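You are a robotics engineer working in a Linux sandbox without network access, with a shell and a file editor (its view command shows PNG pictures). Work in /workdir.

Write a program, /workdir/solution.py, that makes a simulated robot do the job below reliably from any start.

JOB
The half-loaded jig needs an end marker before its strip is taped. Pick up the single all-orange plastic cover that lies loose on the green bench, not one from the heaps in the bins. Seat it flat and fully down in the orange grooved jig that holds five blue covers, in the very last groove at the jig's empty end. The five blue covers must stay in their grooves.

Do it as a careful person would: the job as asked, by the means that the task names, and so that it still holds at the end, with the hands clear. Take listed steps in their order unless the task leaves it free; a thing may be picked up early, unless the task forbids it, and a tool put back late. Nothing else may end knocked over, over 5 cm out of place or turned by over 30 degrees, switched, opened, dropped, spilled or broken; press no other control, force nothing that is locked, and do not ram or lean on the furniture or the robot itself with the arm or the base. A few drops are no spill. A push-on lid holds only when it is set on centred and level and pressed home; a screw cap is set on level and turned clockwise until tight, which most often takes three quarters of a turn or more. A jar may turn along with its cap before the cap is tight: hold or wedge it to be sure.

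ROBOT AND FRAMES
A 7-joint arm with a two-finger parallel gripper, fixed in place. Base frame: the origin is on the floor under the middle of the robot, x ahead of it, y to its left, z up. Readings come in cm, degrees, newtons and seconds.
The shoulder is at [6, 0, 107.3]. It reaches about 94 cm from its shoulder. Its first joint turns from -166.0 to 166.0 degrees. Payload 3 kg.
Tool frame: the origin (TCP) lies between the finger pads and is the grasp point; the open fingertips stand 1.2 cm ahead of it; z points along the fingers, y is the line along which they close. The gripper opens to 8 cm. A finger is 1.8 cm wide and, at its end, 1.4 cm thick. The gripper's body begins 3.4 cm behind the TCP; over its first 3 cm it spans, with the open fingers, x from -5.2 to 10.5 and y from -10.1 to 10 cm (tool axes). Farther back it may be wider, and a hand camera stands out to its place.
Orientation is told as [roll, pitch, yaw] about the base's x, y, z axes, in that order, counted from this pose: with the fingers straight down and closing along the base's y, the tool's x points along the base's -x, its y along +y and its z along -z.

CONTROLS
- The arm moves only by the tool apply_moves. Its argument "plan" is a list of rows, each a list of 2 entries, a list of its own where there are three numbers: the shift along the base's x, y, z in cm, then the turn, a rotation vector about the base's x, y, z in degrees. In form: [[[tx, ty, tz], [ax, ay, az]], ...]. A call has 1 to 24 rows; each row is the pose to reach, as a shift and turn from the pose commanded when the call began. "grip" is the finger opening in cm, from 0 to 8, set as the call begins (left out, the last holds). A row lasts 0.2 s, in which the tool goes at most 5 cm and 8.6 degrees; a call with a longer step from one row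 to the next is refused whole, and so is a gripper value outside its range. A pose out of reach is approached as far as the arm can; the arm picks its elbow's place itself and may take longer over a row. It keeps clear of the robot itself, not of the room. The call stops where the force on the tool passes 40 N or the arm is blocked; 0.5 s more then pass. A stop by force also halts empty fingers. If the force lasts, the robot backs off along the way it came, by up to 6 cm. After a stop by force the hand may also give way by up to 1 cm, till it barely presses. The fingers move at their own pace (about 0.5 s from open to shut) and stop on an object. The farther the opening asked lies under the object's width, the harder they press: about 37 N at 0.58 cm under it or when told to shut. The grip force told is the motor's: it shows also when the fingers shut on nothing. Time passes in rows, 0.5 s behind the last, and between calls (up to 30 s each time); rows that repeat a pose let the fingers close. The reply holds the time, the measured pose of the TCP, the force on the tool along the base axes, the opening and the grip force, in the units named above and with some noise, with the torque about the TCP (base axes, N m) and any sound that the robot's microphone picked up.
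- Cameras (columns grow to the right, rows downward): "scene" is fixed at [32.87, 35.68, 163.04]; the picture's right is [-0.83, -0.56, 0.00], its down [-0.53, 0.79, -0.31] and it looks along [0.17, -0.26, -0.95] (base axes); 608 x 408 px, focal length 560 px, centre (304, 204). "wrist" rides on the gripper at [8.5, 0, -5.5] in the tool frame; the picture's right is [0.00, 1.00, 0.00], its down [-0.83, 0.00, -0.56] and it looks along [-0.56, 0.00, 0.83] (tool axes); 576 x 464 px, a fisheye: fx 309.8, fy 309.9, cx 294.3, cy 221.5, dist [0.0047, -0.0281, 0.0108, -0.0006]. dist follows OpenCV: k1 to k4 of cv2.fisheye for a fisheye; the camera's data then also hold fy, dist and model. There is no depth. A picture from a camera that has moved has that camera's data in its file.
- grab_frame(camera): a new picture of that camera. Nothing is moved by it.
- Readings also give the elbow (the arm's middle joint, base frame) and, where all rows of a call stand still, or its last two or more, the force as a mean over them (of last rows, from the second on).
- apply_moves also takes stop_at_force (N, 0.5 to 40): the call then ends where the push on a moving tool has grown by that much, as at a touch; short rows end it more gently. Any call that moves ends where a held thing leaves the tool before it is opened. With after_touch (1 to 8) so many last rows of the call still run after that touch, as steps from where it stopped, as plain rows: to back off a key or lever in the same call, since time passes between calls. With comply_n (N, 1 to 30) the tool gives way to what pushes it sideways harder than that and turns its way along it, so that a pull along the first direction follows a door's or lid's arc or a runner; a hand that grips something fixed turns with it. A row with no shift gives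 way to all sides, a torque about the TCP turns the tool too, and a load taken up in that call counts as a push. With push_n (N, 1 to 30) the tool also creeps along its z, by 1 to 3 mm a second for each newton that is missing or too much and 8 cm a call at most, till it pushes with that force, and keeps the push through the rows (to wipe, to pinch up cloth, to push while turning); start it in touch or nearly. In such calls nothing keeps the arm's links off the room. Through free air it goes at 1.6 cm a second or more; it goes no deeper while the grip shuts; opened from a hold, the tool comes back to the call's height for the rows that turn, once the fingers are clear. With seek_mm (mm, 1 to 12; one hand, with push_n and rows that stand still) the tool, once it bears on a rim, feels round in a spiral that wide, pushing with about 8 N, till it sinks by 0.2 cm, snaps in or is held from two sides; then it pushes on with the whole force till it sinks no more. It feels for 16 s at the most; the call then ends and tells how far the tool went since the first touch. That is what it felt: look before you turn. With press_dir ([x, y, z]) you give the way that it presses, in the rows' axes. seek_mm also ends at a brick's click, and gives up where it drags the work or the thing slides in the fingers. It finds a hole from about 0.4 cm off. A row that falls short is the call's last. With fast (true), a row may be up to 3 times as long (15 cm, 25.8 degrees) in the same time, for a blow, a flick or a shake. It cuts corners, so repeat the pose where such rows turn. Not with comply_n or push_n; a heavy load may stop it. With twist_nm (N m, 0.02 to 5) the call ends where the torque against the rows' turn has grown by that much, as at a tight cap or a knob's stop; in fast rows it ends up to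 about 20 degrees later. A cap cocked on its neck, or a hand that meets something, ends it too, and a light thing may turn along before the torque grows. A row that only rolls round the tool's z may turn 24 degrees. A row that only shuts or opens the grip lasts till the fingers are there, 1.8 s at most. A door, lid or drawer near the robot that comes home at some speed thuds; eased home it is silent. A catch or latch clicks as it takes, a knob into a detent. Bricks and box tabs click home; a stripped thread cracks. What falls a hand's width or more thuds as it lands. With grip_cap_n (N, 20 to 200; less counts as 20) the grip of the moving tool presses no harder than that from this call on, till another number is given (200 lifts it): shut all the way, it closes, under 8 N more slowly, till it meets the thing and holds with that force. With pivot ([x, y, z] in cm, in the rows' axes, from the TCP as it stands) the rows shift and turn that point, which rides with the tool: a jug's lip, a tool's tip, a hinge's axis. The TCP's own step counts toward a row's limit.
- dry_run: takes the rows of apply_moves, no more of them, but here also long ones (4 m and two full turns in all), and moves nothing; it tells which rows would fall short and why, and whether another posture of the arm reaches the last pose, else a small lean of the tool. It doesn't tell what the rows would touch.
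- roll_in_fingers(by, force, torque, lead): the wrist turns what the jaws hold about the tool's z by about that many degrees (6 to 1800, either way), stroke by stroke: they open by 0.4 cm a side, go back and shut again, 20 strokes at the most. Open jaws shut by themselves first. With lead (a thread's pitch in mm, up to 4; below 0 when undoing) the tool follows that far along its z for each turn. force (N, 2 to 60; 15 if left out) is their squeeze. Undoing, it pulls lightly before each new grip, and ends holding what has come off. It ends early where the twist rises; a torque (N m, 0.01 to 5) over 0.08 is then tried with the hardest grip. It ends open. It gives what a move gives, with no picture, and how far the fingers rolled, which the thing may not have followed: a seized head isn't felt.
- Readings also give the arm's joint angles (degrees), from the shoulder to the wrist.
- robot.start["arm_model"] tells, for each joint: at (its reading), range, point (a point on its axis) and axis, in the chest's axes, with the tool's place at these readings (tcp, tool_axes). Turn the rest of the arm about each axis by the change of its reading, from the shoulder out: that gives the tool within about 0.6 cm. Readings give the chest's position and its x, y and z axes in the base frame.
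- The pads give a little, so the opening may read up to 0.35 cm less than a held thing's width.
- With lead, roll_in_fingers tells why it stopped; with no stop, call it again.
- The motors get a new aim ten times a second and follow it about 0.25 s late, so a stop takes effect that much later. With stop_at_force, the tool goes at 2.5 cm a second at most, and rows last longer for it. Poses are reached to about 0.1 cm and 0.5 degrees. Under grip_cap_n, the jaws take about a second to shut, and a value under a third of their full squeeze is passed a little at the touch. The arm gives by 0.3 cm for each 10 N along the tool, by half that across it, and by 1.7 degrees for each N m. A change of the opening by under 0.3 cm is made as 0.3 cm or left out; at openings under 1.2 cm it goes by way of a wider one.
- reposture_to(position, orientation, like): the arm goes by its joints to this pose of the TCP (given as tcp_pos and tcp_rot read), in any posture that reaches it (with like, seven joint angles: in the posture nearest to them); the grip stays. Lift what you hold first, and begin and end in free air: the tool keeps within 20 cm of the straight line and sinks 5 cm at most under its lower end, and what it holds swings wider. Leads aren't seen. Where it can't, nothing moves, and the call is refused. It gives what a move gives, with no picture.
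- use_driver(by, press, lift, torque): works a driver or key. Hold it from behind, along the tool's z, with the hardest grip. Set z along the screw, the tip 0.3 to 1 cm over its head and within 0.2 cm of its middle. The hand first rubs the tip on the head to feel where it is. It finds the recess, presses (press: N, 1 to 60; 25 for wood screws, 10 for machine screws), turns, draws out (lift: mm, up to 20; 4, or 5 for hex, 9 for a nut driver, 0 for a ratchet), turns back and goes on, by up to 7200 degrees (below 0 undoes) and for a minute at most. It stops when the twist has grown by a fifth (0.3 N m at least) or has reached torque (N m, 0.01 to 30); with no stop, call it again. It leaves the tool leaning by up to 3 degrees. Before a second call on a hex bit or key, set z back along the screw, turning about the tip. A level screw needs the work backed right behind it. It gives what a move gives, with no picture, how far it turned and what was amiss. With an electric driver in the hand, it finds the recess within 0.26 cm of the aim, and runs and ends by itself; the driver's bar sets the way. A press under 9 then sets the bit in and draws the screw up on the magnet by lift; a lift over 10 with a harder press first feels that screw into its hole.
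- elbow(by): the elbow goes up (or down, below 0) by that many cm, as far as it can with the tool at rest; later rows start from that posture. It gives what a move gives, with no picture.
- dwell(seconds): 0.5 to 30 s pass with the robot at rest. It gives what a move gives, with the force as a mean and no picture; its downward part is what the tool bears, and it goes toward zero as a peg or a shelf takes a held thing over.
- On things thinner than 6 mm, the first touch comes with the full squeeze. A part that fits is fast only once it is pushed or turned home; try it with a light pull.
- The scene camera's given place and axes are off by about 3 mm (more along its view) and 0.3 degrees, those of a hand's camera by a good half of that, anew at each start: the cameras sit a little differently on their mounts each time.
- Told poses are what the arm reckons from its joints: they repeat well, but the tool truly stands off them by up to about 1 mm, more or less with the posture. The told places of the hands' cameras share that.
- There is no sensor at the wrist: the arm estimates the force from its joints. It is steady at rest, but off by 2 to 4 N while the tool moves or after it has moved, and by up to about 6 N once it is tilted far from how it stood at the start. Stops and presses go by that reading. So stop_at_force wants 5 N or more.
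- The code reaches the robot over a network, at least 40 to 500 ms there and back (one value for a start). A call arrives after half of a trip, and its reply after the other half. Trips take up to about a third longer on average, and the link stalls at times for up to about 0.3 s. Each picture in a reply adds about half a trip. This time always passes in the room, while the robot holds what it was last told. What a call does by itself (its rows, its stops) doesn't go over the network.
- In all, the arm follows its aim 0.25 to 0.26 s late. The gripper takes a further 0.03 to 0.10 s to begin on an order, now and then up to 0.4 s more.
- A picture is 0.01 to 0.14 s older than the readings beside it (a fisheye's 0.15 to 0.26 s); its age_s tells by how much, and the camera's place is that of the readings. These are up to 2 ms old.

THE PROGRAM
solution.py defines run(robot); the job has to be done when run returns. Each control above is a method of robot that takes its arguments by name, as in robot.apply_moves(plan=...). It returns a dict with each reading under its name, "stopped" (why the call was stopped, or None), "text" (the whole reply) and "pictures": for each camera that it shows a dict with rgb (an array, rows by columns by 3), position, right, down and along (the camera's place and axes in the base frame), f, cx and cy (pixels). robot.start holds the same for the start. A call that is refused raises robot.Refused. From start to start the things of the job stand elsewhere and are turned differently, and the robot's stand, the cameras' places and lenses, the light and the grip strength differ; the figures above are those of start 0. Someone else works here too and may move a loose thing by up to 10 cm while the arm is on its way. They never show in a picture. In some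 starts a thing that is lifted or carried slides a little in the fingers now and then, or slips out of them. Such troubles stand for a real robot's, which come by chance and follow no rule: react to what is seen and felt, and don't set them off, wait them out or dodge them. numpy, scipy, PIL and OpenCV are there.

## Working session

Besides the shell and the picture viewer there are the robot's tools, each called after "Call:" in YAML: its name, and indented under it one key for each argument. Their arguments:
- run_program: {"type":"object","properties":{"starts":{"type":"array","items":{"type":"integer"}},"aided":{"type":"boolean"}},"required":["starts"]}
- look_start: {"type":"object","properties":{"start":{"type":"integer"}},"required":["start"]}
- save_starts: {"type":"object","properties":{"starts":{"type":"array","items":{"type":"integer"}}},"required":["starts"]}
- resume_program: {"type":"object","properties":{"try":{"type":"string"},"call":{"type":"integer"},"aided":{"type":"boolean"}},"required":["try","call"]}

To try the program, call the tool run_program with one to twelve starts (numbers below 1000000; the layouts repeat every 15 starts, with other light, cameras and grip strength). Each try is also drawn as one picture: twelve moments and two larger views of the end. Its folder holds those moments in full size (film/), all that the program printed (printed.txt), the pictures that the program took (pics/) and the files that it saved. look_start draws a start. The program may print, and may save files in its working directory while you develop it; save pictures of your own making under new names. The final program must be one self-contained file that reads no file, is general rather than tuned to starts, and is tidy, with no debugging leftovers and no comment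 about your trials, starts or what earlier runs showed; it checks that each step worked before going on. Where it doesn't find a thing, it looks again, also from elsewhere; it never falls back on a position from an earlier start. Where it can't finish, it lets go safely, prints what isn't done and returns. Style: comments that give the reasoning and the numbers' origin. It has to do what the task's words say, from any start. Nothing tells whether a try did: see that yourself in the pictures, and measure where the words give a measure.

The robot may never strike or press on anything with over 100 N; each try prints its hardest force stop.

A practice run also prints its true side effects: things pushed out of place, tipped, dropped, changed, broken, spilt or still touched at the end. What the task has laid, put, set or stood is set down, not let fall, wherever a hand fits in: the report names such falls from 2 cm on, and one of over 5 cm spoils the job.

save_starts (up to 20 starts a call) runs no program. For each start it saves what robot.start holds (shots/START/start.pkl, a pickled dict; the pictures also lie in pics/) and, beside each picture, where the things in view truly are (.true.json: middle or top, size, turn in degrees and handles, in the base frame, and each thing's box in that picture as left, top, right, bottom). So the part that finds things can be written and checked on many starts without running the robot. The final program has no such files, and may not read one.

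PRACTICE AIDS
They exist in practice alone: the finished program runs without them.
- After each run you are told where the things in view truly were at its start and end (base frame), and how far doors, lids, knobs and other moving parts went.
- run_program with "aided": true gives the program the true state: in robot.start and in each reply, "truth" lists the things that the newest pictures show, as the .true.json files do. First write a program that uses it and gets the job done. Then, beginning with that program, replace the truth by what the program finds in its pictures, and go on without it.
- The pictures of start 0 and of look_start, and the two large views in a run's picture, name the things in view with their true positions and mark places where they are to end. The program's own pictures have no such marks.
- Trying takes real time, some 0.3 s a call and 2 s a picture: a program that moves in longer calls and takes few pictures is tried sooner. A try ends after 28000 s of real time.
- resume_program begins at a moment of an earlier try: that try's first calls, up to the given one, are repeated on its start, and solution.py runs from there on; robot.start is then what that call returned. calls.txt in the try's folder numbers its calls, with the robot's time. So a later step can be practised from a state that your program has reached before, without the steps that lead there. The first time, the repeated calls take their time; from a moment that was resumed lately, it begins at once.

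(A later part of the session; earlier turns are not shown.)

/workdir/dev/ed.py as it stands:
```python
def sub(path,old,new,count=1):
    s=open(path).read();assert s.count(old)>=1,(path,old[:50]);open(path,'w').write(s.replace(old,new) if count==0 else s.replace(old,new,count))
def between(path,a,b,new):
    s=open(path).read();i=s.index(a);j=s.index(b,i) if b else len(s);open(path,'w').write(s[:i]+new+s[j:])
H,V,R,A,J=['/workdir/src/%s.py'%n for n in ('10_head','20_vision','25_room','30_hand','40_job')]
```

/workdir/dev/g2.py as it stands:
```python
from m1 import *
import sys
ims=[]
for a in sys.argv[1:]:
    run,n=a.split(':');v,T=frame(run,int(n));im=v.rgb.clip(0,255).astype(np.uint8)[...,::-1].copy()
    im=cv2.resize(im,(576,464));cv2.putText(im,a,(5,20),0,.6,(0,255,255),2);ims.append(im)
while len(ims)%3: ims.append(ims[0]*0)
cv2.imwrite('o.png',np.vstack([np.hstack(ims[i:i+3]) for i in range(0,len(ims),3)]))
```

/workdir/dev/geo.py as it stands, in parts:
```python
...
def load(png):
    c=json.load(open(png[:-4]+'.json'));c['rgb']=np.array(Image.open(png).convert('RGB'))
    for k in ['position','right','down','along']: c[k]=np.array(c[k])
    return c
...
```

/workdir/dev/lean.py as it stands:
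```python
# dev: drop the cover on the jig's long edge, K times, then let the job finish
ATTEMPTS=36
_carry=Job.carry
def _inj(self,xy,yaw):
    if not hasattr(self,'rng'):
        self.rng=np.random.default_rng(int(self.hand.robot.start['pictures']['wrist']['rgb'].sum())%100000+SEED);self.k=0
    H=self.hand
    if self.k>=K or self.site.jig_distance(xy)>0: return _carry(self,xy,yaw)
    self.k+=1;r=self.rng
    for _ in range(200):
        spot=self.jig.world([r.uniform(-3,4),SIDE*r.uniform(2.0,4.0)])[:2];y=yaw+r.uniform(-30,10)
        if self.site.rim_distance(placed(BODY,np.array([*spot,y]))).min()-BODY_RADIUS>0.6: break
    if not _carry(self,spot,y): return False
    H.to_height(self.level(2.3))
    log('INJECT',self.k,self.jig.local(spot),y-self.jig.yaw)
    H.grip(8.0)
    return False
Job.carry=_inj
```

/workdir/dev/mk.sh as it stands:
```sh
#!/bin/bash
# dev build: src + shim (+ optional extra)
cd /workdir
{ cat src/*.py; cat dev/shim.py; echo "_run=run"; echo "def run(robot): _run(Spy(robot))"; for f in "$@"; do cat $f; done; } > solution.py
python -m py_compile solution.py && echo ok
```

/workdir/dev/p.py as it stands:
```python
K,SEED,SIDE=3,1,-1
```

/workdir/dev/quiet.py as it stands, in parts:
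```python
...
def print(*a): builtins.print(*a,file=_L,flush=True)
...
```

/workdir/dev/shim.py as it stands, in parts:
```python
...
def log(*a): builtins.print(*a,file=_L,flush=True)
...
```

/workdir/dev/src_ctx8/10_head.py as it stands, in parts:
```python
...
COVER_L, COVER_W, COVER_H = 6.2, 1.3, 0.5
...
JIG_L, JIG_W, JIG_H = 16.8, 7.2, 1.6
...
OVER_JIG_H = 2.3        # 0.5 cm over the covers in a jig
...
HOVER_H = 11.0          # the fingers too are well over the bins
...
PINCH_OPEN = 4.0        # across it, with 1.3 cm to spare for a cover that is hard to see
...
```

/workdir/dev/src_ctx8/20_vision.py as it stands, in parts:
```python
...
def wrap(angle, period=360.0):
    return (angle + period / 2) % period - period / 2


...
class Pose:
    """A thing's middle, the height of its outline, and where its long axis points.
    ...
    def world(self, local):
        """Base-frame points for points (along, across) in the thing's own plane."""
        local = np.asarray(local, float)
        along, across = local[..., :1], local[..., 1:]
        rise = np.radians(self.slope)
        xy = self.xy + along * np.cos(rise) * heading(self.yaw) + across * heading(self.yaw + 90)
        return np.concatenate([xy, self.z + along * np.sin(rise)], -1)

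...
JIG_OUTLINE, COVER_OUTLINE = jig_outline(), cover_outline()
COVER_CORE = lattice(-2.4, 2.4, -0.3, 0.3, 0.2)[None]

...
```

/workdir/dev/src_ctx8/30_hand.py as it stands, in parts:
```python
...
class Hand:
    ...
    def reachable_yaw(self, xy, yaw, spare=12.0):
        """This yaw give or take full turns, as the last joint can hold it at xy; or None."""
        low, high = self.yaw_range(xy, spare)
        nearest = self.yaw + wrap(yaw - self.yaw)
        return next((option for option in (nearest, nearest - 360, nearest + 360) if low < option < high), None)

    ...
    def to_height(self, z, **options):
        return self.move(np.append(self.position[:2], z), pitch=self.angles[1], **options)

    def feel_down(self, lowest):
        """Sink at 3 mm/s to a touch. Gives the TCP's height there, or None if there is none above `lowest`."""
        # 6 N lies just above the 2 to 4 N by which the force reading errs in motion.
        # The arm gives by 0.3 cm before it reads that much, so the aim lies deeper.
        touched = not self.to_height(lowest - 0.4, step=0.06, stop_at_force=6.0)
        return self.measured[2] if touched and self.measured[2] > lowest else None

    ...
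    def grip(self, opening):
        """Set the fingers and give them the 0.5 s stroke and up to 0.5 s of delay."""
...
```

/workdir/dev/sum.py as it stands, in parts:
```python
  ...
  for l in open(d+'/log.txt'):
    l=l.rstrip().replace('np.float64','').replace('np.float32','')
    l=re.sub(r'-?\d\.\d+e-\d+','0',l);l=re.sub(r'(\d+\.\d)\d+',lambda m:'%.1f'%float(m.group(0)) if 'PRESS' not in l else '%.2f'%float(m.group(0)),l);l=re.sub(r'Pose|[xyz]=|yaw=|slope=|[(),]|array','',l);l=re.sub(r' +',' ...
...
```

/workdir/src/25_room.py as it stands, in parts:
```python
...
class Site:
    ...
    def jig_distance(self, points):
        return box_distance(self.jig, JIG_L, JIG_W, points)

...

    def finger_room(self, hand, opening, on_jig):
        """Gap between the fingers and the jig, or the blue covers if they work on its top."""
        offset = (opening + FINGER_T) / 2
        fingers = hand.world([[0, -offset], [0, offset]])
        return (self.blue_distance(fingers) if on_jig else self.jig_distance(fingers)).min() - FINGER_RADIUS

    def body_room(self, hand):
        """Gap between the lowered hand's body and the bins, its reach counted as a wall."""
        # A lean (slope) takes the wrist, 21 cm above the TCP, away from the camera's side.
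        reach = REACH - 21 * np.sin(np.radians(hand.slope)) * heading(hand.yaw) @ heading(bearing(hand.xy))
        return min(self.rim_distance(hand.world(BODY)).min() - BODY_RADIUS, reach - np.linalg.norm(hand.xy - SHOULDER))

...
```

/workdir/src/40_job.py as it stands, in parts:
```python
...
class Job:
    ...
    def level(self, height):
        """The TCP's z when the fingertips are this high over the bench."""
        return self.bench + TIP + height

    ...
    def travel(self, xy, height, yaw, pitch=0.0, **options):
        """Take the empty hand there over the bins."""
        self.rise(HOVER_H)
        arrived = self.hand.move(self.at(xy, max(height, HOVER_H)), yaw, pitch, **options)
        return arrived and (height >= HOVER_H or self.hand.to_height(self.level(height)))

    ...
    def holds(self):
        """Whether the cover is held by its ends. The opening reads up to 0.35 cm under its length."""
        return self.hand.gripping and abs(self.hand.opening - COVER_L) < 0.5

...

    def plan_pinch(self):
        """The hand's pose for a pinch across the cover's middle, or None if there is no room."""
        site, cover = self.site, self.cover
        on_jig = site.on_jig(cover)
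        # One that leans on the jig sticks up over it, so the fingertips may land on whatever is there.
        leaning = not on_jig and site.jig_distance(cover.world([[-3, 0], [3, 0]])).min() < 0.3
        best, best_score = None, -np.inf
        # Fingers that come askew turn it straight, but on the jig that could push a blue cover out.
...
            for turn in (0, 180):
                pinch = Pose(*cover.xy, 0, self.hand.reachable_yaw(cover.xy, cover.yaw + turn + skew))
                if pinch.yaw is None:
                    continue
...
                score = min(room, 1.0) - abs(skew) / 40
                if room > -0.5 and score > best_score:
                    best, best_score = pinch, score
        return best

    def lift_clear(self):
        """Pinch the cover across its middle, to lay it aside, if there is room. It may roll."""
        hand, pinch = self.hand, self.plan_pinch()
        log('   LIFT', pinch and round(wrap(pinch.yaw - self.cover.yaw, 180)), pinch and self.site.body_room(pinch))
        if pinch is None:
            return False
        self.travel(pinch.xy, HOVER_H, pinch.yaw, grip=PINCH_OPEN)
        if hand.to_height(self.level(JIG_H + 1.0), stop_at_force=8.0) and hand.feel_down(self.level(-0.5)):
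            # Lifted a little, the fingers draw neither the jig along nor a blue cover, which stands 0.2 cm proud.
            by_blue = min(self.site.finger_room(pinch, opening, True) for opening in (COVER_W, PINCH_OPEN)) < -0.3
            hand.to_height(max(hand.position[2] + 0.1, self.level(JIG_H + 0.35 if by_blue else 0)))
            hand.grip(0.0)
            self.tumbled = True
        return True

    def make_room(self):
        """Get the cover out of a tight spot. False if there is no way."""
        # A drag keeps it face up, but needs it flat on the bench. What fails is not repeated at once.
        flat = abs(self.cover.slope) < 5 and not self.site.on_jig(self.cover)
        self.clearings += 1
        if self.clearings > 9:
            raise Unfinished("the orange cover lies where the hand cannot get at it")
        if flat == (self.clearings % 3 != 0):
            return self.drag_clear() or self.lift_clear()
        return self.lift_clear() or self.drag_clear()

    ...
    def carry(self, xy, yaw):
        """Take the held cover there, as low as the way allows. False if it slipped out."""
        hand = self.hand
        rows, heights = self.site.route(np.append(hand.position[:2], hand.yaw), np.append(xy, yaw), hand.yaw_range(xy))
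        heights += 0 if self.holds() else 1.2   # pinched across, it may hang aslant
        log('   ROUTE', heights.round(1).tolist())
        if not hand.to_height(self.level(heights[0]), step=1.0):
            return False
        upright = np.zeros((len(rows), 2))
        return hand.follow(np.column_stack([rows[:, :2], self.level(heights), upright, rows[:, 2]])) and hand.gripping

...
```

```bash
cd /workdir; python dev/sum.py runs/046_*
```

```text
== runs/046_start46

[7] 41.0 66.0 76.0 140.5 0.0  room 3.9 230.5 | T [41.1 65.8 76.2] y140 t0 rel10.7-19.3 ; ROUTE [1.0 1.0 1.0 1.0 1.0 1.0 1.0 1.3 2.3 2.3 2.3 2.3 2.3  ;
INJECT 1 [-1.3 -2.4] -9.4 ;
[34] 26.7 65.9 77.6 45.0 0.0 ON room -1.5 135.0 | T [27.2 65.5 78.1] y45 t0 rel2.5-8.1 ; LIFT None None ; DRAG None ; ROUTE [2.3 2.3 2.3 2.3 2.3] ;
INJECT 2 [-3.0 -3.7] 8.4 ;
[56] 28.7 65.6 76.9 55.2 -13.7  room -3.6 145.2 | T [29.8 65.9 77.5] y68 t28 rel4.2-10.1 ; LIFT 0 5.2 ; ASIDE [38.7 63.6] 1.2 ; ROUTE [3.5 3.5 3.5 3.5 2.5 2.2 2.2 2.2 2.2 2.2] ;
[72] 39.2 64.7 76.4 55.3 0.0  room 2.6 145.3 | T [39.3 64.7 76.2] y55 t0 rel8.8-18.5 ; ROUTE [1.3 2.3 2.3 2.3 2.3 2.3 2.3 2.3 2.3 2.3 2.3 2.3 2.3] ;
INJECT 3 [-2.1 -3.1 ] -14.5 ;
[100] 28.7 67.4 76.9 37.3 -14.0  room -4.2 127.3 | T [28.8 66.8 77.5] y47 t26 rel4.5-8.7 ; LIFT 0 1.4 ; ASIDE [40.7 67.4] 1.2 ; ROUTE [3.5 3.5 3.5 3.5 2.5 2.2 2.2 2.2 2.2 2.2 2.2] ; [111] t=182 [40.7 67.4 78.1 
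[117] 40.9 67.2 76.4 -142.8 0.0  room 3.2 127.2 | T [40.9 67.1 76.2] y37 t0 rel11.4-18.6 ; ROUTE [1.0 1.0 1.0 1.0 1.0 1.0 1.3 2.3 2.3 2.3 2.3 2.3 2.3  ; PRESS 1.60 0.22
Not done: only 4 blue covers are seen in their grooves
== runs/046_start49

[7] 67.3 19.3 76.2 142.8 0.0  room 1.9 52.8 | T [67.2 19.5 76.2] y143 t0 rel9.5-17.3 ; ROUTE [1.0 1.0 1.0 1.3 2.3 2.3 2.3 2.3 2.3 2.3 2.3] ;
INJECT 1 [ 2.0 -3.7] -21.4 ;
[31] 59.6 31.2 77.1 162.1 14.4  room -4.5 72.1 | T [59.8 30.9 77.4] y169 t26 rel4.4-4.7 ; LIFT 15 0.9 ; ASIDE [47.6 39.2] 1.2 ; ROUTE [3.5 3.5 3.5 3.5 3.5 3.5 3.5 3.5 3.5 3.5 3.5] ; [40] t=63 [47.6 39.2 78.1 st
[45] 47.1 37.5 76.3 149.4 0.0  room -1.3 59.4 | T [47.0 37.8 76.2] y149 t0 rel-6.94.5 ; DRAG [-3. -2.] ;
[57] 44.4 35.6 76.3 149.8 0.0  room 1.7 59.8 | T [44.3 35.9 76.2] y149 t0 rel-9.93.1 ; [70] t=116 [44.2 35.6 77.2 stopped in row 1: the force on the tool passed its limit at [] ; ROUTE [1.3 2.3 2.3 2.3 2.3 2.3 
INJECT 2 [-2.8 -3.7] -0.1 ;
[86] 60.4 26.5 77.0 174.9 14.1  room -4.7 84.9 | T [60.5 26.3 77.5] y-173 t28 rel4.2-9.4 ; LIFT 0 2.4 ; ASIDE [68.4 18.5 ] 1.2 ; ROUTE [3.5 3.5 3.5 2.5 2.2 2.2 2.2 2.2 2.2] ; [95] t=158 [68.5 18.5 78.2 stopped 
[100] 68.9 17.8 76.4 -172.5 0.0  room 3.6 97.5 | T [68.8 18.1 76.2] y-173 t0 rel10.8-19.0 ; ROUTE [1.0 1.0 1.0 1.0 1.0 1.0 1.3 2.3 2.3 2.3 2.3 2.3] ;
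INJECT 3 [-2.9 -3.9] -16.8 ;
[128] 60.8 26.8 77.1 149.3 15.2  room -3.5 59.3 | T [60.8 26.6 77.4] y156 t27 rel4.5-9.1 ; LIFT 15 1.0 ;
[139] 61.4 27.7 76.3 127.4 0.0  room -1.4 37.4 | T [61.3 27.9 76.2] y127 t0 rel5.4-7.9 ; DRAG [ 5. -3.] ;
[152] 64.8 25.7 76.3 127.9 0.0  room 1.5 37.9 | T [64.6 26.0 76.2] y128 t0 rel8.3-10.3 ; ROUTE [2.3 2.3 2.3 2.3 2.3 2.3 2.3 2.3 2.3 2.3 2.3 2.3] ; PRESS 1.58 0.22
Done: the orange cover is seated in the last groove, the five blue ones are in theirs.
== runs/046_start53

[7] 33.1 61.1 76.0 -148.1 0.0  room 0.4 121.9 | T [33.2 61.2 76.2] y-148 t0 rel9.4-16.7 ; ROUTE [1.0 1.0 1.0 1.0 1.3 2.3 2.3 2.3 2.3 2.3 2.3] ;
INJECT 1 [-1.8 -3.5] 8.4 ;
[34] 24.0 62.1 76.8 71.9 -12.8  room -4.1 161.9 | T [24.3 62.1 77.3] y-101 t23 rel5.0-8.9 ; LIFT 0 4.4 ; ASIDE [32.0 64.1] 1.2 ; ROUTE [3.5 3.5 3.5 2.5 2.2 2.2 2.2 2.2] ;
[51] 31.9 64.3 76.4 71.2 0.0  room 2.1 161.2 | T [31.9 64.4 76.2] y-109 t0 rel11.0-14.0 ; ROUTE [1.0 1.0 1.0 1.0 1.0 1.3 2.3 2.3 2.3 2.3 2.3 2.3 2.3  ;
INJECT 2 [ 1.3 -2.4] -6.7 ;
[74] 19.1 61.9 77.5 48.0 0.0 ON room 1.2 138.0 | T [19.4 62.1 77.8] y-132 t0 rel2.1-5.0 ; ROUTE [2.3 2.3 3.3 4.3 4.3] ;
INJECT 3 [-0.6 -3.8] 4.1 ;
[95] 21.2 62.5 76.8 37.1 -14.8  room -4.1 127.1 | T [22.4 62.4 77.6] y-122 t29 rel4.2-7.2 ; LIFT 0 2.1 ; ASIDE [33.2 56.5] 1.2 ; ROUTE [3.5 3.5 3.5 3.5 2.5 2.2 2.2 2.2 2.2 2.2 2.2 2.2 2.2] ; [107] t=183 [33.2 5
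[112] 35.0 56.8 76.4 -142.7 0.0  room 3.3 127.3 | T [35.1 57.0 76.2] y-143 t0 rel7.0-20.7 ; ROUTE [1.3 2.3 2.3 2.3 1.3 1.0 1.0 1.0 1.3 2.3 2.3 2.3 2.3  ; PRESS 1.62 0.22
Done: the orange cover is seated in the last groove, the five blue ones are in theirs.
== runs/046_start58

[7] 28.9 63.1 76.2 104.7 0.0  room 5.2 194.7 | T [28.9 63.0 76.2] y105 t0 rel7.2-19.1 ; ROUTE [1.0 1.0 1.3 2.3 2.3 2.3 2.3 2.3 2.3 2.3 2.3 2.3 2.3  ; [22] t=33 [20.5 69.5 79.4 stopped in row 12: the held thing 
[27] 23.3 72.4 76.4 -137.0 0.0  room -0.1 133.0 | T [23.2 72.4 76.2] y43 t0 rel11.6-9.1 ; DRAG [ 3. -2.] ;
[39] 25.7 71.0 76.4 -137.3 0.0  room 1.7 132.7 | T [25.5 70.9 76.2] y43 t0 rel11.7-11.8 ; ROUTE [1.0 1.3 2.3 2.3 2.3 3.3 4.3 4.3 4.3] ; [54] t=85 [17.6 68.9 81.3 stopped in row 7: the held thing left the tool; 
[59] 19.5 69.3 76.4 -156.7 0.0  room -1.8 113.3 | T [19.4 69.3 76.2] y23 t0 rel6.9-7.7 ; DRAG [7. 0.] ;
[72] 25.3 69.7 76.4 -156.9 0.0  room 1.8 113.1 | T [25.2 69.7 76.2] y23 t0 rel10.5-12.3 ; ROUTE [1.3 2.3 2.3 2.3 2.3 2.3 2.3 2.3 2.3 2.3 2.3 2.3 2.3  ;
INJECT 3 [-0.9 -2.9] 1.2 ;
[100] 17.4 67.9 77.0 36.9 -14.4  room -4.5 126.9 | T [17.5 67.3 77.6] y57 t30 rel4.2-7.3 ; LIFT 0 1.5 ;
[118] 16.9 69.2 76.3 6.0 0.0  room -2.4 96.0 | T [17.6 68.4 77.2] y26 t23 rel5.1-6.8 ; DRAG [8. 0.] ;
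[139] 17.2 68.9 76.3 6.0 0.0  room -2.4 96.0 | T [18.0 68.2 77.2] y25 t22 rel5.2-7.2 ; LIFT 30 0.3 ;
[150] 18.3 68.9 76.4 -157.0 0.0  room -2.7 113.0 | T [18.1 68.5 77.2] y29 t20 rel5.5-7.2 ; DRAG [7. 1.] ; [152] t=270 [18.9 69.1 78.6 stopped in row 4: the force on the tool passed its limit at [] ;
[157] 18.1 69.0 76.4 -162.8 0.0  room -2.5 107.2 | T [17.9 68.7 77.1] y24 t21 rel5.6-6.9 ; DRAG [7. 1.] ;
[170] 17.9 69.5 76.4 167.8 0.0  room -0.4 77.8 | T [17.8 69.5 76.2] y-12 t0 rel6.2-6.4 ; LIFT None None ; DRAG [5. 0.] ;
[183] 22.4 69.7 76.4 167.8 0.0  room 2.2 77.8 | T [22.4 69.7 76.2] y-12 t0 rel9.0-10.1 ; ROUTE [1.0 1.0 1.0 1.3 2.3 2.3 2.3 2.3 2.3 2.3 2.3 2.3 2.3] ; PRESS 1.59 0.24
Done: the orange cover is seated in the last groove, the five blue ones are in theirs.
```

```bash
cd /workdir; f(){ grep -v '^   cover\|^   jig' runs/$1/log.txt | sed 's/np.float64//g; s/J \[[^]]*\]//' | cut -c1-175 | sed -n "/\[$2\]/,/\[$3\]/p"; echo; }; f 046_start46 56 70;  f 046_start46 108 113; f 046_start53 105 108; f 046_start49 68 71; f 046_start58 150 153; f 046_start58 100 113; cd dev; python - <<'E'
import pickle,glob
for f in sorted(glob.glob('../runs/046_start46/f*.pkl')):
    r=pickle.load(open(f,'rb'))
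    B=[(t['centre'],t['yaw'],t['tilt']) for t in r['truth'] if t['name']=='plastic cover' and t['centre'][2]<79 and abs(t['centre'][0]-27.7)<.8]
    print(f[-7:-4],B,end='; ')
E
```

```text
  [56] look wrist T [29.8, 65.9, 77.5] y68 t28 z[75.8, 79.2] rel(4.2,-10.1)
   inspect Pose(x=(28.70873715504519), y=(65.60692921455689), z=(76.91637701018554), yaw=(55.15854463563002), slope=(-13.695195056399893)) [-2.97727969 -3.40104311]
ATTEMPT Pose(x=(28.70873715504519), y=(65.60692921455689), z=(76.91637701018554), yaw=(55.15854463563002), slope=(-13.695195056399893)) on_jig False room -3.641298783149529 14
   LIFT 0 5.2362795
  [57] t=83 [23.77, 64.83, 88.2] [0.0, 0.0, 145.3] F [-0.2, -0.3, 0.7] w 7.96 0.1  {}  []
  [58] t=86 [28.73, 65.59, 88.17] [0.0, -0.2, 55.1] F [-1.6, -0.8, -0.5] w 3.95 0.1  {'grip': 4.0}  []
  [59] t=91 [28.69, 65.58, 79.8] [0.0, -0.2, 55.2] F [-0.9, 1.5, -0.3] w 3.95 0.0  {'stop_at_force': 8.0}  []
  [60] t=95 [28.73, 65.63, 79.04] [-0.1, -0.1, 55.2] F [-0.6, 0.3, 0.4] w 3.95 0.1  {'stop_at_force': 6.0} stopped in row 17: the force on the tool changed by as much  []
  [61] t=96 [28.71, 65.63, 79.16] [0.0, -0.2, 55.2] F [-0.4, -0.3, 0.0] w 3.95 0.0  {}  []
  [62] t=97 [28.71, 65.64, 79.18] [0.0, -0.2, 55.2] F [-0.9, -0.1, 0.9] w 1.17 35.5  {'grip': 0.0}  []
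   ASIDE [38.70873716 63.60692921] 1.17
   ROUTE [3.5, 3.5, 3.5, 3.5, 2.5, 2.2, 2.2, 2.2, 2.2, 2.2]
  [63] t=99 [28.7, 65.63, 80.72] [-0.1, -0.1, 55.2] F [-0.3, 0.0, 0.5] w 1.17 35.9  {}  []
  [64] t=102 [38.7, 63.58, 79.4] [-0.1, -0.2, 55.2] F [-1.0, 1.6, 0.4] w 1.17 35.7  {}  []
  [65] t=104 [38.61, 63.59, 78.6] [-0.1, -0.1, 55.2] F [-0.9, 0.6, 1.0] w 1.17 36.1  {'stop_at_force': 8.0} stopped in row 2: the force on the tool changed by as much a []
  [66] t=106 [38.6, 63.64, 78.46] [-0.1, -0.5, 55.2] F [-0.3, 0.0, 1.0] w 1.17 36.4  {'stop_at_force': 6.0} stopped in row 9: the force on the tool changed by as much a []
  [67] t=107 [38.61, 63.62, 78.56] [-0.1, -0.5, 55.2] F [-0.6, 0.0, 0.0] w 1.17 35.9  {}  []
  [68] t=109 [38.61, 63.61, 78.55] [-0.1, -0.5, 55.2] F [-0.6, 0.0, 0.0] w 7.54 0.0  {'grip': 7.6}  []
  [69] t=110 [38.63, 63.61, 88.25] [-0.1, -0.5, 55.1] F [0.7, 0.4, 0.7] w 7.54 0.0  {}  []
  [70] t=114 [38.62, 63.6, 102.18] [0.1, 0.2, 145.5] F [-0.7, 0.1, 0.4] w 7.96 0.0  {'grip': 8.0}  []

  [108] t=175 [28.56, 67.36, 80.65] [0.3, 0.4, 37.1] F [-0.8, 0.1, 0.3] w 1.17 35.7  {}  []
  [109] t=178 [40.47, 67.39, 79.42] [0.4, 0.1, 37.5] F [-0.8, 1.2, 0.7] w 1.17 35.4  {}  []
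  [110] t=179 [40.52, 67.41, 78.35] [0.5, 0.1, 37.0] F [-1.7, -0.3, 4.0] w 1.17 36.2  {'stop_at_force': 8.0}  []
  [111] t=182 [40.67, 67.38, 78.1] [0.4, 0.0, 36.9] F [1.4, -0.9, 5.3] w 0.34 36.4  {'stop_at_force': 6.0} stopped in row 11: the force on the tool passed its limit at []
  [112] t=183 [40.64, 67.39, 78.1] [0.4, 0.0, 37.0] F [0.8, 0.2, 3.5] w 0.31 35.8  {}  []
  [113] t=185 [40.48, 67.48, 78.01] [0.3, 0.1, 37.0] F [-0.6, 0.3, 0.7] w 7.62 0.0  {'grip': 7.6}  []

  [105] t=180 [33.18, 56.48, 78.11] [0.2, -0.3, 37.4] F [-0.5, 0.3, 3.8] w 0.31 22.8  {'stop_at_force': 6.0} stopped in row 6: the force on the tool changed by as much a []
  [106] t=182 [33.17, 56.5, 78.15] [0.2, -0.2, 37.4] F [-0.1, 1.4, 1.5] w 0.29 23.1  {}  []
  [107] t=183 [33.19, 56.48, 78.22] [0.2, -0.2, 37.4] F [-0.2, -2.0, 0.4] w 1.96 0.0  {'grip': 7.6} stopped in row 1: the force on the tool passed its limit at  []
  [108] t=184 [33.19, 56.5, 78.21] [0.1, -0.2, 37.4] F [0.2, -1.6, -1.0] w 7.6 0.1  {'grip': 7.6}  []

  [68] t=115 [44.21, 35.64, 77.18] [0.0, 0.0, 59.0] F [-0.4, -1.4, -0.2] w 7.59 0.0  {'stop_at_force': 6.0} stopped in row 5: the force on the tool changed by as much a []
  [69] look wrist T [44.3, 35.9, 76.2] y149 t0 z[76.0, 76.5] rel(-9.9,3.1)
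  [70] t=116 [44.2, 35.62, 77.2] [-0.1, 0.1, 58.9] F [-0.9, 1.8, 0.5] w 7.13 0.0  {'grip': 5.4} stopped in row 1: the force on the tool passed its limit at  []
  [71] t=117 [44.23, 35.6, 77.18] [-0.1, 0.1, 58.9] F [0.0, 2.2, -0.7] w 6.07 27.4  {'grip': 5.4}  []

  [150] look scene T [18.1, 68.5, 77.2] y29 t20 z[75.9, 78.5] rel(5.5,-7.2)
ATTEMPT Pose(x=(18.333260301507337), y=(68.86231760299759), z=(76.39999999999999), yaw=(-157.0427458578358), slope=0.0) on_jig False room -2.7275348721410966 112.9572541421642
   DRAG (Pose(x=(18.977817574682977), y=(69.1353485931734), z=0, yaw=(60.0), slope=0.0), array([7., 1.]))
  [151] t=266 [18.93, 69.12, 88.19] [-0.1, -0.1, 59.9] F [0.1, -2.0, 1.1] w 0.0 24.9  {'grip': 0.0}  []
  [152] t=270 [18.89, 69.08, 78.63] [-0.1, 0.0, 60.0] F [1.2, -1.4, 0.3] w 0.0 0.1  {'stop_at_force': 8.0} stopped in row 4: the force on the tool passed its limit at  []
  [153] t=272 [18.89, 69.08, 78.64] [-0.1, 0.0, 60.0] F [0.9, -1.5, 0.6] w 1.58 0.2  {'grip': 1.6}  []

  [100] look wrist T [17.5, 67.3, 77.6] y57 t30 z[75.8, 79.4] rel(4.2,-7.3)
   inspect Pose(x=(17.418751255296353), y=(67.9395451657591), z=(77.03847631749802), yaw=(36.855054513422104), slope=(-14.442024653078521)) [-0.32358995 -4.4942148 ]
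ATTEMPT Pose(x=(17.418751255296353), y=(67.9395451657591), z=(77.03847631749802), yaw=(36.855054513422104), slope=(-14.442024653078521)) on_jig False room -4.507456532455314 1
   LIFT 0 1.5181398
  [101] t=165 [14.03, 64.82, 88.22] [0.1, 0.1, 145.4] F [-0.1, -1.0, -0.8] w 7.99 0.0  {}  []
  [102] t=168 [17.42, 67.91, 88.19] [0.0, 0.1, 36.6] F [-0.4, -0.8, -0.4] w 4.0 0.2  {'grip': 4.0}  []
  [103] t=173 [17.38, 67.92, 79.8] [0.0, 0.1, 36.7] F [-0.5, -1.4, -0.1] w 4.0 0.1  {'stop_at_force': 8.0}  []
  [104] t=177 [17.39, 67.96, 79.02] [-0.1, 0.1, 36.7] F [-0.4, -1.7, 0.7] w 4.0 0.0  {'stop_at_force': 6.0} stopped in row 19: the force on the tool changed by as much  []
  [105] t=178 [17.41, 67.98, 79.14] [0.0, 0.1, 36.7] F [0.4, -1.4, -0.4] w 4.0 0.1  {}  []
  [106] t=180 [17.45, 67.97, 79.24] [0.0, 0.1, 36.7] F [0.2, -0.7, 2.5] w 0.0 34.0  {'grip': 0.0}  []
  [107] t=181 [17.41, 67.96, 79.14] [0.0, 0.1, 36.7] F [-0.5, -0.6, 0.7] w 1.58 0.0  {'grip': 1.6}  []
  [108] t=183 [17.38, 67.92, 88.25] [0.0, 0.0, 36.7] F [-0.3, -1.4, -1.2] w 1.58 0.1  {}  []
  [109] t=186 [17.39, 67.9, 102.21] [0.0, -0.1, 145.7] F [1.4, -1.1, 0.6] w 7.99 0.1  {'grip': 8.0}  []
  [110] look wrist T [17.6, 68.4, 77.2] y26 t23 z[75.8, 78.6] rel(5.1,-6.8)
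  [111] look scene T [17.6, 68.4, 77.2] y26 t23 z[75.8, 78.6] rel(5.1,-6.8)
  [112] t=189 [9.09, 68.18, 88.22] [0.0, -0.1, 145.6] F [-0.3, -0.7, 1.4] w 7.99 0.1  {'grip': 8.0}  []
  [113] t=190 [9.05, 68.2, 81.45] [0.0, -0.1, 145.6] F [0.6, -1.8, -0.3] w 7.99 0.0  {}  []

001 [([27.7, 62.3, 77.6], 55.0, 0)]; 003 [([27.7, 62.3, 77.6], 55.0, 0)]; 004 [([27.7, 62.3, 77.6], 55.0, 0)]; 006 [([27.7, 62.3, 77.6], 55.0, 0)]; 007 [([27.7, 62.3, 77.6], 55.0, 0)]; 009 [([27.7, 62.3, 77.6], 55.0, 0)]; 012 [([27.7, 62.3, 77.6], 55.0, 0)]; 015 [([27.7, 62.3, 77.6], 55.0, 0)]; 018 [([27.7, 62.3, 77.6], 55.0, 0)]; 026 [([27.7, 62.3, 77.6], 55.0, 0)]; 027 [([27.7, 62.3, 77.6], 55.0, 0)]; 030 [([27.7, 62.3, 77.6], 55.0, 0)]; 034 [([27.7, 62.3, 77.6], 55.0, 0)]; 048 [([27.7, 62.3, 77.6], 55.0, 0)]; 049 [([27.7, 62.3, 77.6], 55.0, 0)]; 052 [([27.7, 62.3, 77.6], 55.0, 0)]; 056 [([27.7, 62.3, 77.6], 55.0, 0)]; 071 [([27.6, 62.3, 77.6], 56.0, 0)]; 072 [([27.6, 62.3, 77.6], 56.0, 0)]; 074 [([27.6, 62.3, 77.6], 56.0, 0)]; 077 [([27.6, 62.3, 77.6], 56.0, 0)]; 080 [([27.6, 62.3, 77.6], 56.0, 0)]; 084 [([27.6, 62.3, 77.6], 56.0, 0)]; 092 [([27.6, 62.3, 77.6], 56.0, 0)]; 093 [([27.6, 62.3, 77.6], 56.0, 0)]; 096 [([27.6, 62.3, 77.6], 56.0, 0)]; 100 [([27.6, 62.3, 77.6], 56.0, 0)]; 116 [([27.6, 61.8, 78.1], 80.0, 0)]; 117 [([27.6, 61.8, 78.1], 80.0, 0)]; 119 [([27.6, 61.8, 78.1], 80.0, 0)]; 122 [([27.6, 61.8, 78.1], 80.0, 0)]; 125 [([27.6, 61.8, 78.1], 80.0, 0)]; 128 [([27.6, 61.8, 78.1], 80.0, 0)]; 132 [([27.6, 61.8, 78.1], 80.0, 0)]; 139 [([27.6, 61.8, 78.1], 80.0, 0)]; 152 [([27.6, 61.8, 78.1], 80.0, 0)]; 155 [([27.6, 61.8, 78.1], 80.0, 0)]; 156 [([27.6, 61.8, 78.1], 80.0, 0)]; 
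```

```bash
cd /workdir; f(){ grep -v '^   cover\|^   jig' runs/$1/log.txt | sed 's/np.float64//g; s/J \[[^]]*\]//' | cut -c1-175 | sed -n "/\[$2\]/,/\[$3\]/p"; echo; }; f 046_start46 100 108; cd dev; python g2.py 046_start46:100 046_start46:56 046_start58:100 046_start53:95 046_start49:128 046_start58:139
```

```text
  [100] look wrist T [28.8, 66.8, 77.5] y47 t26 z[75.8, 79.1] rel(4.5,-8.7)
   inspect Pose(x=(28.650513753285306), y=(67.38582315135915), z=(76.90910534165613), yaw=(37.347364870396106), slope=(-14.002758549871304)) [-1.92834827 -4.82052199]
ATTEMPT Pose(x=(28.650513753285306), y=(67.38582315135915), z=(76.90910534165613), yaw=(37.347364870396106), slope=(-14.002758549871304)) on_jig False room -4.195839306457552 
   LIFT 0 1.3953497
  [101] t=155 [23.7, 64.91, 88.21] [0.2, 0.0, 145.3] F [-0.2, 0.2, 0.2] w 7.96 0.0  {}  []
  [102] t=159 [28.55, 67.42, 88.21] [0.2, 0.0, 37.1] F [-1.3, 0.1, 0.4] w 3.95 0.1  {'grip': 4.0}  []
  [103] t=163 [28.52, 67.36, 79.83] [0.2, 0.0, 37.2] F [-1.6, 0.1, 0.5] w 3.95 0.0  {'stop_at_force': 8.0}  []
  [104] t=168 [28.55, 67.39, 78.82] [0.1, 0.0, 37.2] F [-0.5, -0.9, 3.3] w 3.95 0.1  {'stop_at_force': 6.0}  []
  [105] t=170 [28.53, 67.38, 78.81] [-0.2, 0.0, 37.1] F [-1.3, 0.7, 0.1] w 3.95 0.3  {'stop_at_force': 6.0} stopped in row 6: the force on the tool changed by as much a []
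  [106] t=171 [28.52, 67.39, 78.91] [-0.1, 0.0, 37.1] F [-1.4, 1.5, 0.2] w 3.95 0.1  {}  []
  [107] t=172 [28.53, 67.39, 78.91] [0.3, 0.3, 37.1] F [-1.5, 0.7, -0.1] w 1.17 36.4  {'grip': 0.0}  []
   ASIDE [40.65051375 67.38582315] 1.17
   ROUTE [3.5, 3.5, 3.5, 3.5, 2.5, 2.2, 2.2, 2.2, 2.2, 2.2, 2.2]
  [108] t=175 [28.56, 67.36, 80.65] [0.3, 0.4, 37.1] F [-0.8, 0.1, 0.3] w 1.17 35.7  {}  []
```

View /workdir/dev/o.png

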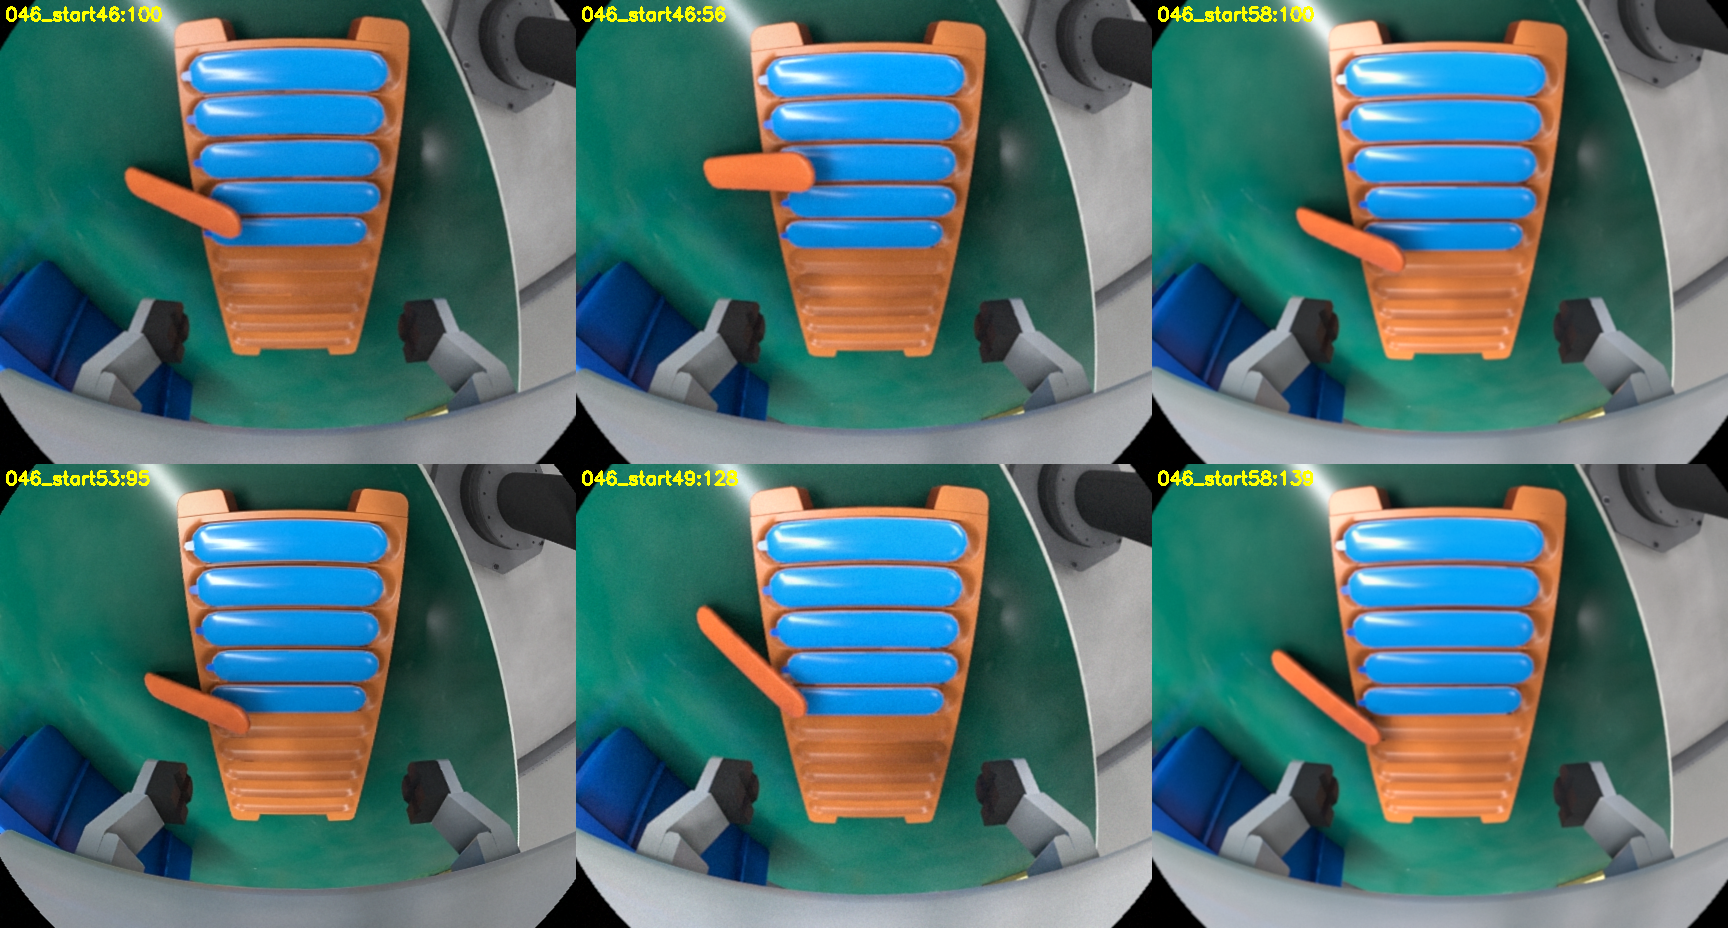

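```bash
cd /workdir; cat > dev/e.py <<'E'
from ed import *
sub(R,'''    def finger_room(self''','''    def may_lean(self, cover):
        """Whether an end of it may rest on the jig's edge; from above that is hard to tell."""
        return not self.on_jig(cover) and self.jig_distance(cover.world(COVER_ENDS)).min() < 0.3

    def finger_room(self''')
sub(V,'''COVER_CORE = ''','''COVER_ENDS = np.array([[-COVER_L / 2, 0], [COVER_L / 2, 0]])
COVER_CORE = ''')
between(J,'    def plan_pinch(self):','    def make_room(self):','''    def plan_pinch(self):
        """The hand's pose for a pinch across the cover, or None if there is no room."""
        site, cover = self.site, self.cover
        on_jig, leaning = site.on_jig(cover), site.may_lean(cover)
        # One that leans is taken toward the end that sticks up over the jig, where fingers always have room.
        xy = min(cover.world(0.4 * COVER_ENDS)[:, :2], key=site.jig_distance) if leaning else cover.xy
        best, best_score = None, -np.inf
        # Fingers that come askew turn it straight, but on the jig that could push a blue cover out.
        for skew in (0,) if on_jig else (0, -15, 15, -30, 30):
            for turn in (0, 180):
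                pinch = Pose(*xy, 0, self.hand.reachable_yaw(xy, cover.yaw + turn + skew))
                if pinch.yaw is None:
                    continue
                room = site.body_room(pinch) if leaning else site.room(pinch, PINCH_OPEN, on_jig)
                score = min(room, 1.0) - abs(skew) / 40
                if room > -0.5 and score > best_score:
                    best, best_score = pinch, score
        return best

    def lift_clear(self):
        """Pinch the cover across, to lay it aside, if there is room. It may roll."""
        hand, site, pinch = self.hand, self.site, self.plan_pinch()
        log('   LIFT', pinch and round(wrap(pinch.yaw - self.cover.yaw, 180)), pinch and self.site.body_room(pinch))
        if pinch is None:
            return False
        self.travel(pinch.xy, HOVER_H, pinch.yaw, grip=PINCH_OPEN)
        if not hand.to_height(self.level(JIG_H + 1.0), stop_at_force=8.0):
            return True
        if site.may_lean(self.cover) and min(site.finger_room(pinch, gap, True) for gap in (COVER_W, PINCH_OPEN)) < 0.6:
            hand.to_height(self.level(JIG_H + 0.45), step=0.06, stop_at_force=6.0)   # 0.2 cm over the blue covers
        elif hand.feel_down(self.level(-0.5)):
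            hand.to_height(hand.position[2] + 0.1)   # so that the fingers do not draw the jig along
        hand.grip(0.0)
        self.tumbled = True
        return True

''')
sub(J,'''        heights += 0 if self.holds() else 1.2   # pinched across, it may hang aslant
''','''        if not self.holds():   # pinched across, it may hang aslant, as far as to the bench
            hang = max(hand.position[2] - self.level(0), 1.2)
            heights = np.maximum(heights, np.minimum(heights, OVER_JIG_H) + hang)
''')
E
cd dev && python e.py; cd ..; echo 'K,SEED,SIDE=3,2,-1' > dev/p.py; bash dev/mk.sh dev/lean.py dev/p.py
cat > dev/bl.py <<'E'
import pickle,glob,sys,numpy as np
for d in sys.argv[1:]:
    r=pickle.load(open(sorted(glob.glob(d+'/f*.pkl'))[-2],'rb'))
    print(d,[(t['centre'][2],round(t['yaw']),t['tilt']) for t in r['truth'] if t['name']=='plastic cover' and t['centre'][2]<79])
E
```

```text
ok
```

Call:
run_program:
  starts: [53,58,46,49,55]
  aided: true

```text
start 53: the program ran to its end; ended at 222 s after 133 calls; force stops 0; side effects: none; picture: runs/047_start53/film.png
truly, at the start (base frame, cm): filmless cover middle [33.2, 61.2, 76.2], turned -148.0 degrees; tenth groove of jig 2 top [14.1, 63.1, 77.3], turned 55.0 degrees; batch ticket pad middle [-17.0, 61.0, 76.4], turned -3.0 degrees; plastic cover middle [20.3, 59.1, 77.6], turned 55.0 degrees; plastic cover middle [21.3, 58.0, 77.6], turned 55.0 degrees
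truly, at the end (base frame, cm): filmless cover middle [14.1, 63.1, 77.6], turned -125.0 degrees; tenth groove of jig 2 top [14.1, 63.1, 77.3], turned 55.0 degrees; plastic cover middle [20.2, 59.1, 77.6], turned 55.0 degrees; plastic cover middle [21.4, 58.0, 77.6], turned 56.0 degrees; plastic cover middle [23.1, 77.4, 84.2], turned 8.0 degrees; plastic cover middle [21.7, 75.6, 82.2], turned -173.0 degrees; plastic cover middle [21.3, 76.5, 82.6], turned 137.0 degrees; plastic cover middle [22.7, 57.3, 77.6], turned 55.0 degrees; grooved jig number 2 middle [19.6, 59.4, 76.8], turned 55.0 degrees; plastic cover middle [15.8, 76.6, 81.9], turned -176.0 degrees; plastic cover middle [23.9, 56.5, 77.6], turned 55.0 degrees; plastic cover middle [21.8, 78.4, 83.7], turned -95.0 degrees; plastic cover middle [22.4, 77.9, 83.2], turned -66.0 degrees; plastic cover middle [25.1, 55.7, 77.6], turned 55.0 degrees; plastic cover middle [24.3, 76.9, 81.9], turned -96.0 degrees; plastic cover middle [13.9, 79.0, 82.4], turned 31.0 degrees
Done: the orange cover is seated in the last groove, the five blue ones are in theirs.

start 58: the program ran to its end; ended at 199 s after 132 calls; force stops 0; side effects: none; picture: runs/047_start58/film.png
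truly, at the start (base frame, cm): filmless cover middle [28.9, 63.0, 76.2], turned 105.0 degrees; tenth groove of jig 2 top [9.1, 68.1, 77.3], turned 55.0 degrees; plastic cover middle [20.1, 60.7, 77.6], turned 55.0 degrees; plastic cover middle [18.9, 61.5, 77.6], turned 55.0 degrees; plastic cover middle [17.7, 62.3, 77.6], turned 55.0 degrees; plastic cover middle [16.3, 63.0, 77.6], turned 55.0 degrees; plastic cover middle [15.3, 64.1, 77.6], turned 55.0 degrees; grooved jig number 2 middle [14.6, 64.3, 76.8], turned 55.0 degrees; plastic cover middle [16.7, 80.6, 82.2], turned -173.0 degrees; plastic cover middle [16.3, 81.5, 82.6], turned 137.0 degrees; plastic cover middle [18.1, 82.4, 84.2], turned 8.0 degrees; plastic cover middle [19.3, 81.9, 81.9], turned -96.0 degrees; plastic cover middle [17.4, 82.9, 83.2], turned -66.0 degrees; plastic cover middle [16.8, 83.4, 83.7], turned -95.0 degrees; plastic cover middle [20.2, 83.3, 82.9], turned -128.0 degrees; plastic cover middle [15.7, 83.8, 82.4], turned 148.0 degrees
truly, at the end (base frame, cm): filmless cover middle [8.9, 67.9, 77.6], turned 55.0 degrees; tenth groove of jig 2 top [9.1, 68.1, 77.3], turned 55.0 degrees; plastic cover middle [15.3, 64.1, 77.6], turned 55.0 degrees; plastic cover middle [18.1, 82.4, 84.2], turned 8.0 degrees; plastic cover middle [16.3, 63.0, 77.6], turned 55.0 degrees; plastic cover middle [16.7, 80.6, 82.2], turned -173.0 degrees; plastic cover middle [16.3, 81.5, 82.6], turned 137.0 degrees; plastic cover middle [17.7, 62.3, 77.6], turned 55.0 degrees; plastic cover middle [10.8, 81.6, 81.9], turned -176.0 degrees; grooved jig number 2 middle [14.6, 64.4, 76.8], turned 55.0 degrees; plastic cover middle [16.8, 83.4, 83.7], turned -95.0 degrees; plastic cover middle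 [17.4, 82.9, 83.2], turned -66.0 degrees; plastic cover middle [18.9, 61.5, 77.6], turned 55.0 degrees; plastic cover middle [20.1, 60.7, 77.6], turned 55.0 degrees; plastic cover middle [19.3, 81.9, 81.9], turned -96.0 degrees; plastic cover middle [8.9, 84.0, 82.4], turned 31.0 degrees
Done: the orange cover is seated in the last groove, the five blue ones are in theirs.

start 46: the program ran to its end; ended at 243 s after 150 calls; force stops 0; side effects: none; picture: runs/047_start46/film.png
truly, at the start (base frame, cm): filmless cover middle [41.1, 65.8, 76.2], turned 140.0 degrees; tenth groove of jig 2 top [19.1, 68.1, 77.3], turned 55.0 degrees; plastic cover middle [30.1, 60.7, 77.6], turned 55.0 degrees; plastic cover middle [28.9, 61.5, 77.6], turned 55.0 degrees; plastic cover middle [27.7, 62.3, 77.6], turned 55.0 degrees; plastic cover middle [26.3, 63.0, 77.6], turned 55.0 degrees; plastic cover middle [25.3, 64.1, 77.6], turned 55.0 degrees; grooved jig number 2 middle [24.6, 64.3, 76.8], turned 55.0 degrees; plastic cover middle [26.7, 80.6, 82.2], turned -173.0 degrees; plastic cover middle [20.8, 81.6, 81.9], turned -176.0 degrees; plastic cover middle [26.3, 81.5, 82.6], turned 137.0 degrees; plastic cover middle [28.1, 82.4, 84.2], turned 8.0 degrees
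truly, at the end (base frame, cm): filmless cover middle [19.1, 68.1, 77.6], turned 56.0 degrees; tenth groove of jig 2 top [19.1, 68.1, 77.3], turned 55.0 degrees; plastic cover middle [25.3, 64.1, 77.6], turned 56.0 degrees; plastic cover middle [28.1, 82.4, 84.2], turned 8.0 degrees; plastic cover middle [26.7, 80.6, 82.2], turned -173.0 degrees; plastic cover middle [26.3, 63.0, 77.6], turned 55.0 degrees; plastic cover middle [26.3, 81.5, 82.6], turned 137.0 degrees; plastic cover middle [27.7, 62.3, 77.6], turned 55.0 degrees; plastic cover middle [20.8, 81.6, 81.9], turned -176.0 degrees; grooved jig number 2 middle [24.6, 64.4, 76.8], turned 55.0 degrees; plastic cover middle [26.8, 83.4, 83.7], turned -95.0 degrees; plastic cover middle [27.4, 82.9, 83.2], turned -66.0 degrees; plastic cover middle [28.9, 61.5, 77.6], turned 55.0 degrees; plastic cover middle [30.1, 60.7, 77.6], turned 55.0 degrees; plastic cover middle [29.3, 81.9, 81.9], turned -96.0 degrees; plastic cover middle [18.9, 84.0, 82.4], turned 31.0 degrees
Done: the orange cover is seated in the last groove, the five blue ones are in theirs.

start 49: the program ran to its end; ended at 226 s after 148 calls; force stops 0; side effects: none; picture: runs/047_start49/film.png
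truly, at the start (base frame, cm): filmless cover middle [67.2, 19.5, 76.2], turned 143.0 degrees; tenth groove of jig 2 top [54.6, 34.7, 77.3], turned 11.0 degrees; batch ticket pad middle [31.1, 55.2, 76.4], turned -48.0 degrees; batch ticket pad middle [40.3, 62.9, 76.4], turned -41.0 degrees
truly, at the end (base frame, cm): filmless cover middle [54.6, 34.7, 77.6], turned -170.0 degrees; tenth groove of jig 2 top [54.6, 34.7, 77.3], turned 11.0 degrees; plastic cover middle [56.1, 27.5, 77.6], turned 11.0 degrees; plastic cover middle [56.1, 26.0, 77.6], turned 11.0 degrees; plastic cover middle [71.1, 38.4, 84.2], turned -37.0 degrees; plastic cover middle [68.8, 38.2, 82.2], turned 142.0 degrees; plastic cover middle [56.6, 24.5, 77.6], turned 11.0 degrees; plastic cover middle [69.2, 39.0, 82.6], turned 92.0 degrees; grooved jig number 2 middle [55.8, 28.2, 76.8], turned 11.0 degrees; plastic cover middle [65.3, 43.0, 81.9], turned 139.0 degrees; plastic cover middle [56.8, 23.1, 77.6], turned 11.0 degrees; plastic cover middle [70.9, 40.1, 83.7], turned -140.0 degrees; plastic cover middle [70.9, 39.3, 83.2], turned -111.0 degrees; plastic cover middle [57.1, 21.6, 77.6], turned 11.0 degrees; plastic cover middle [71.5, 37.2, 81.9], turned -141.0 degrees; plastic cover middle [70.4, 41.1, 82.4], turned 103.0 degrees
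Done: the orange cover is seated in the last groove, the five blue ones are in theirs.

start 55: the program ran to its end; ended at 336 s after 168 calls; force stops 1, the hardest at 40 N; side effects: none; picture: runs/047_start55/film.png
truly, at the start (base frame, cm): filmless cover middle [36.8, 62.3, 76.2], turned -179.0 degrees; tenth groove of jig 2 top [14.1, 63.1, 77.3], turned 55.0 degrees; plastic cover middle [25.1, 55.7, 77.6], turned 55.0 degrees; plastic cover middle [23.9, 56.5, 77.6], turned 55.0 degrees
truly, at the end (base frame, cm): filmless cover middle [14.1, 63.2, 77.6], turned -124.0 degrees; tenth groove of jig 2 top [14.1, 63.1, 77.3], turned 55.0 degrees; plastic cover middle [20.0, 58.7, 77.6], turned 56.0 degrees; plastic cover middle [23.1, 77.4, 84.2], turned 8.0 degrees; plastic cover middle [21.3, 57.8, 77.6], turned 55.0 degrees; plastic cover middle [21.7, 75.6, 82.2], turned -173.0 degrees; plastic cover middle [21.3, 76.5, 82.6], turned 137.0 degrees; plastic cover middle [22.7, 57.3, 77.6], turned 55.0 degrees; grooved jig number 2 middle [19.6, 59.4, 76.8], turned 55.0 degrees; plastic cover middle [15.8, 76.6, 81.9], turned -176.0 degrees; plastic cover middle [21.8, 78.4, 83.7], turned -95.0 degrees; plastic cover middle [23.9, 56.5, 77.6], turned 55.0 degrees; plastic cover middle [22.4, 77.9, 83.2], turned -66.0 degrees; plastic cover middle [25.1, 55.7, 77.6], turned 55.0 degrees; plastic cover middle [24.3, 76.9, 81.9], turned -96.0 degrees; plastic cover middle [20.7, 78.8, 82.4], turned 148.0 degrees
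Done: the orange cover is seated in the last groove, the five blue ones are in theirs.
```

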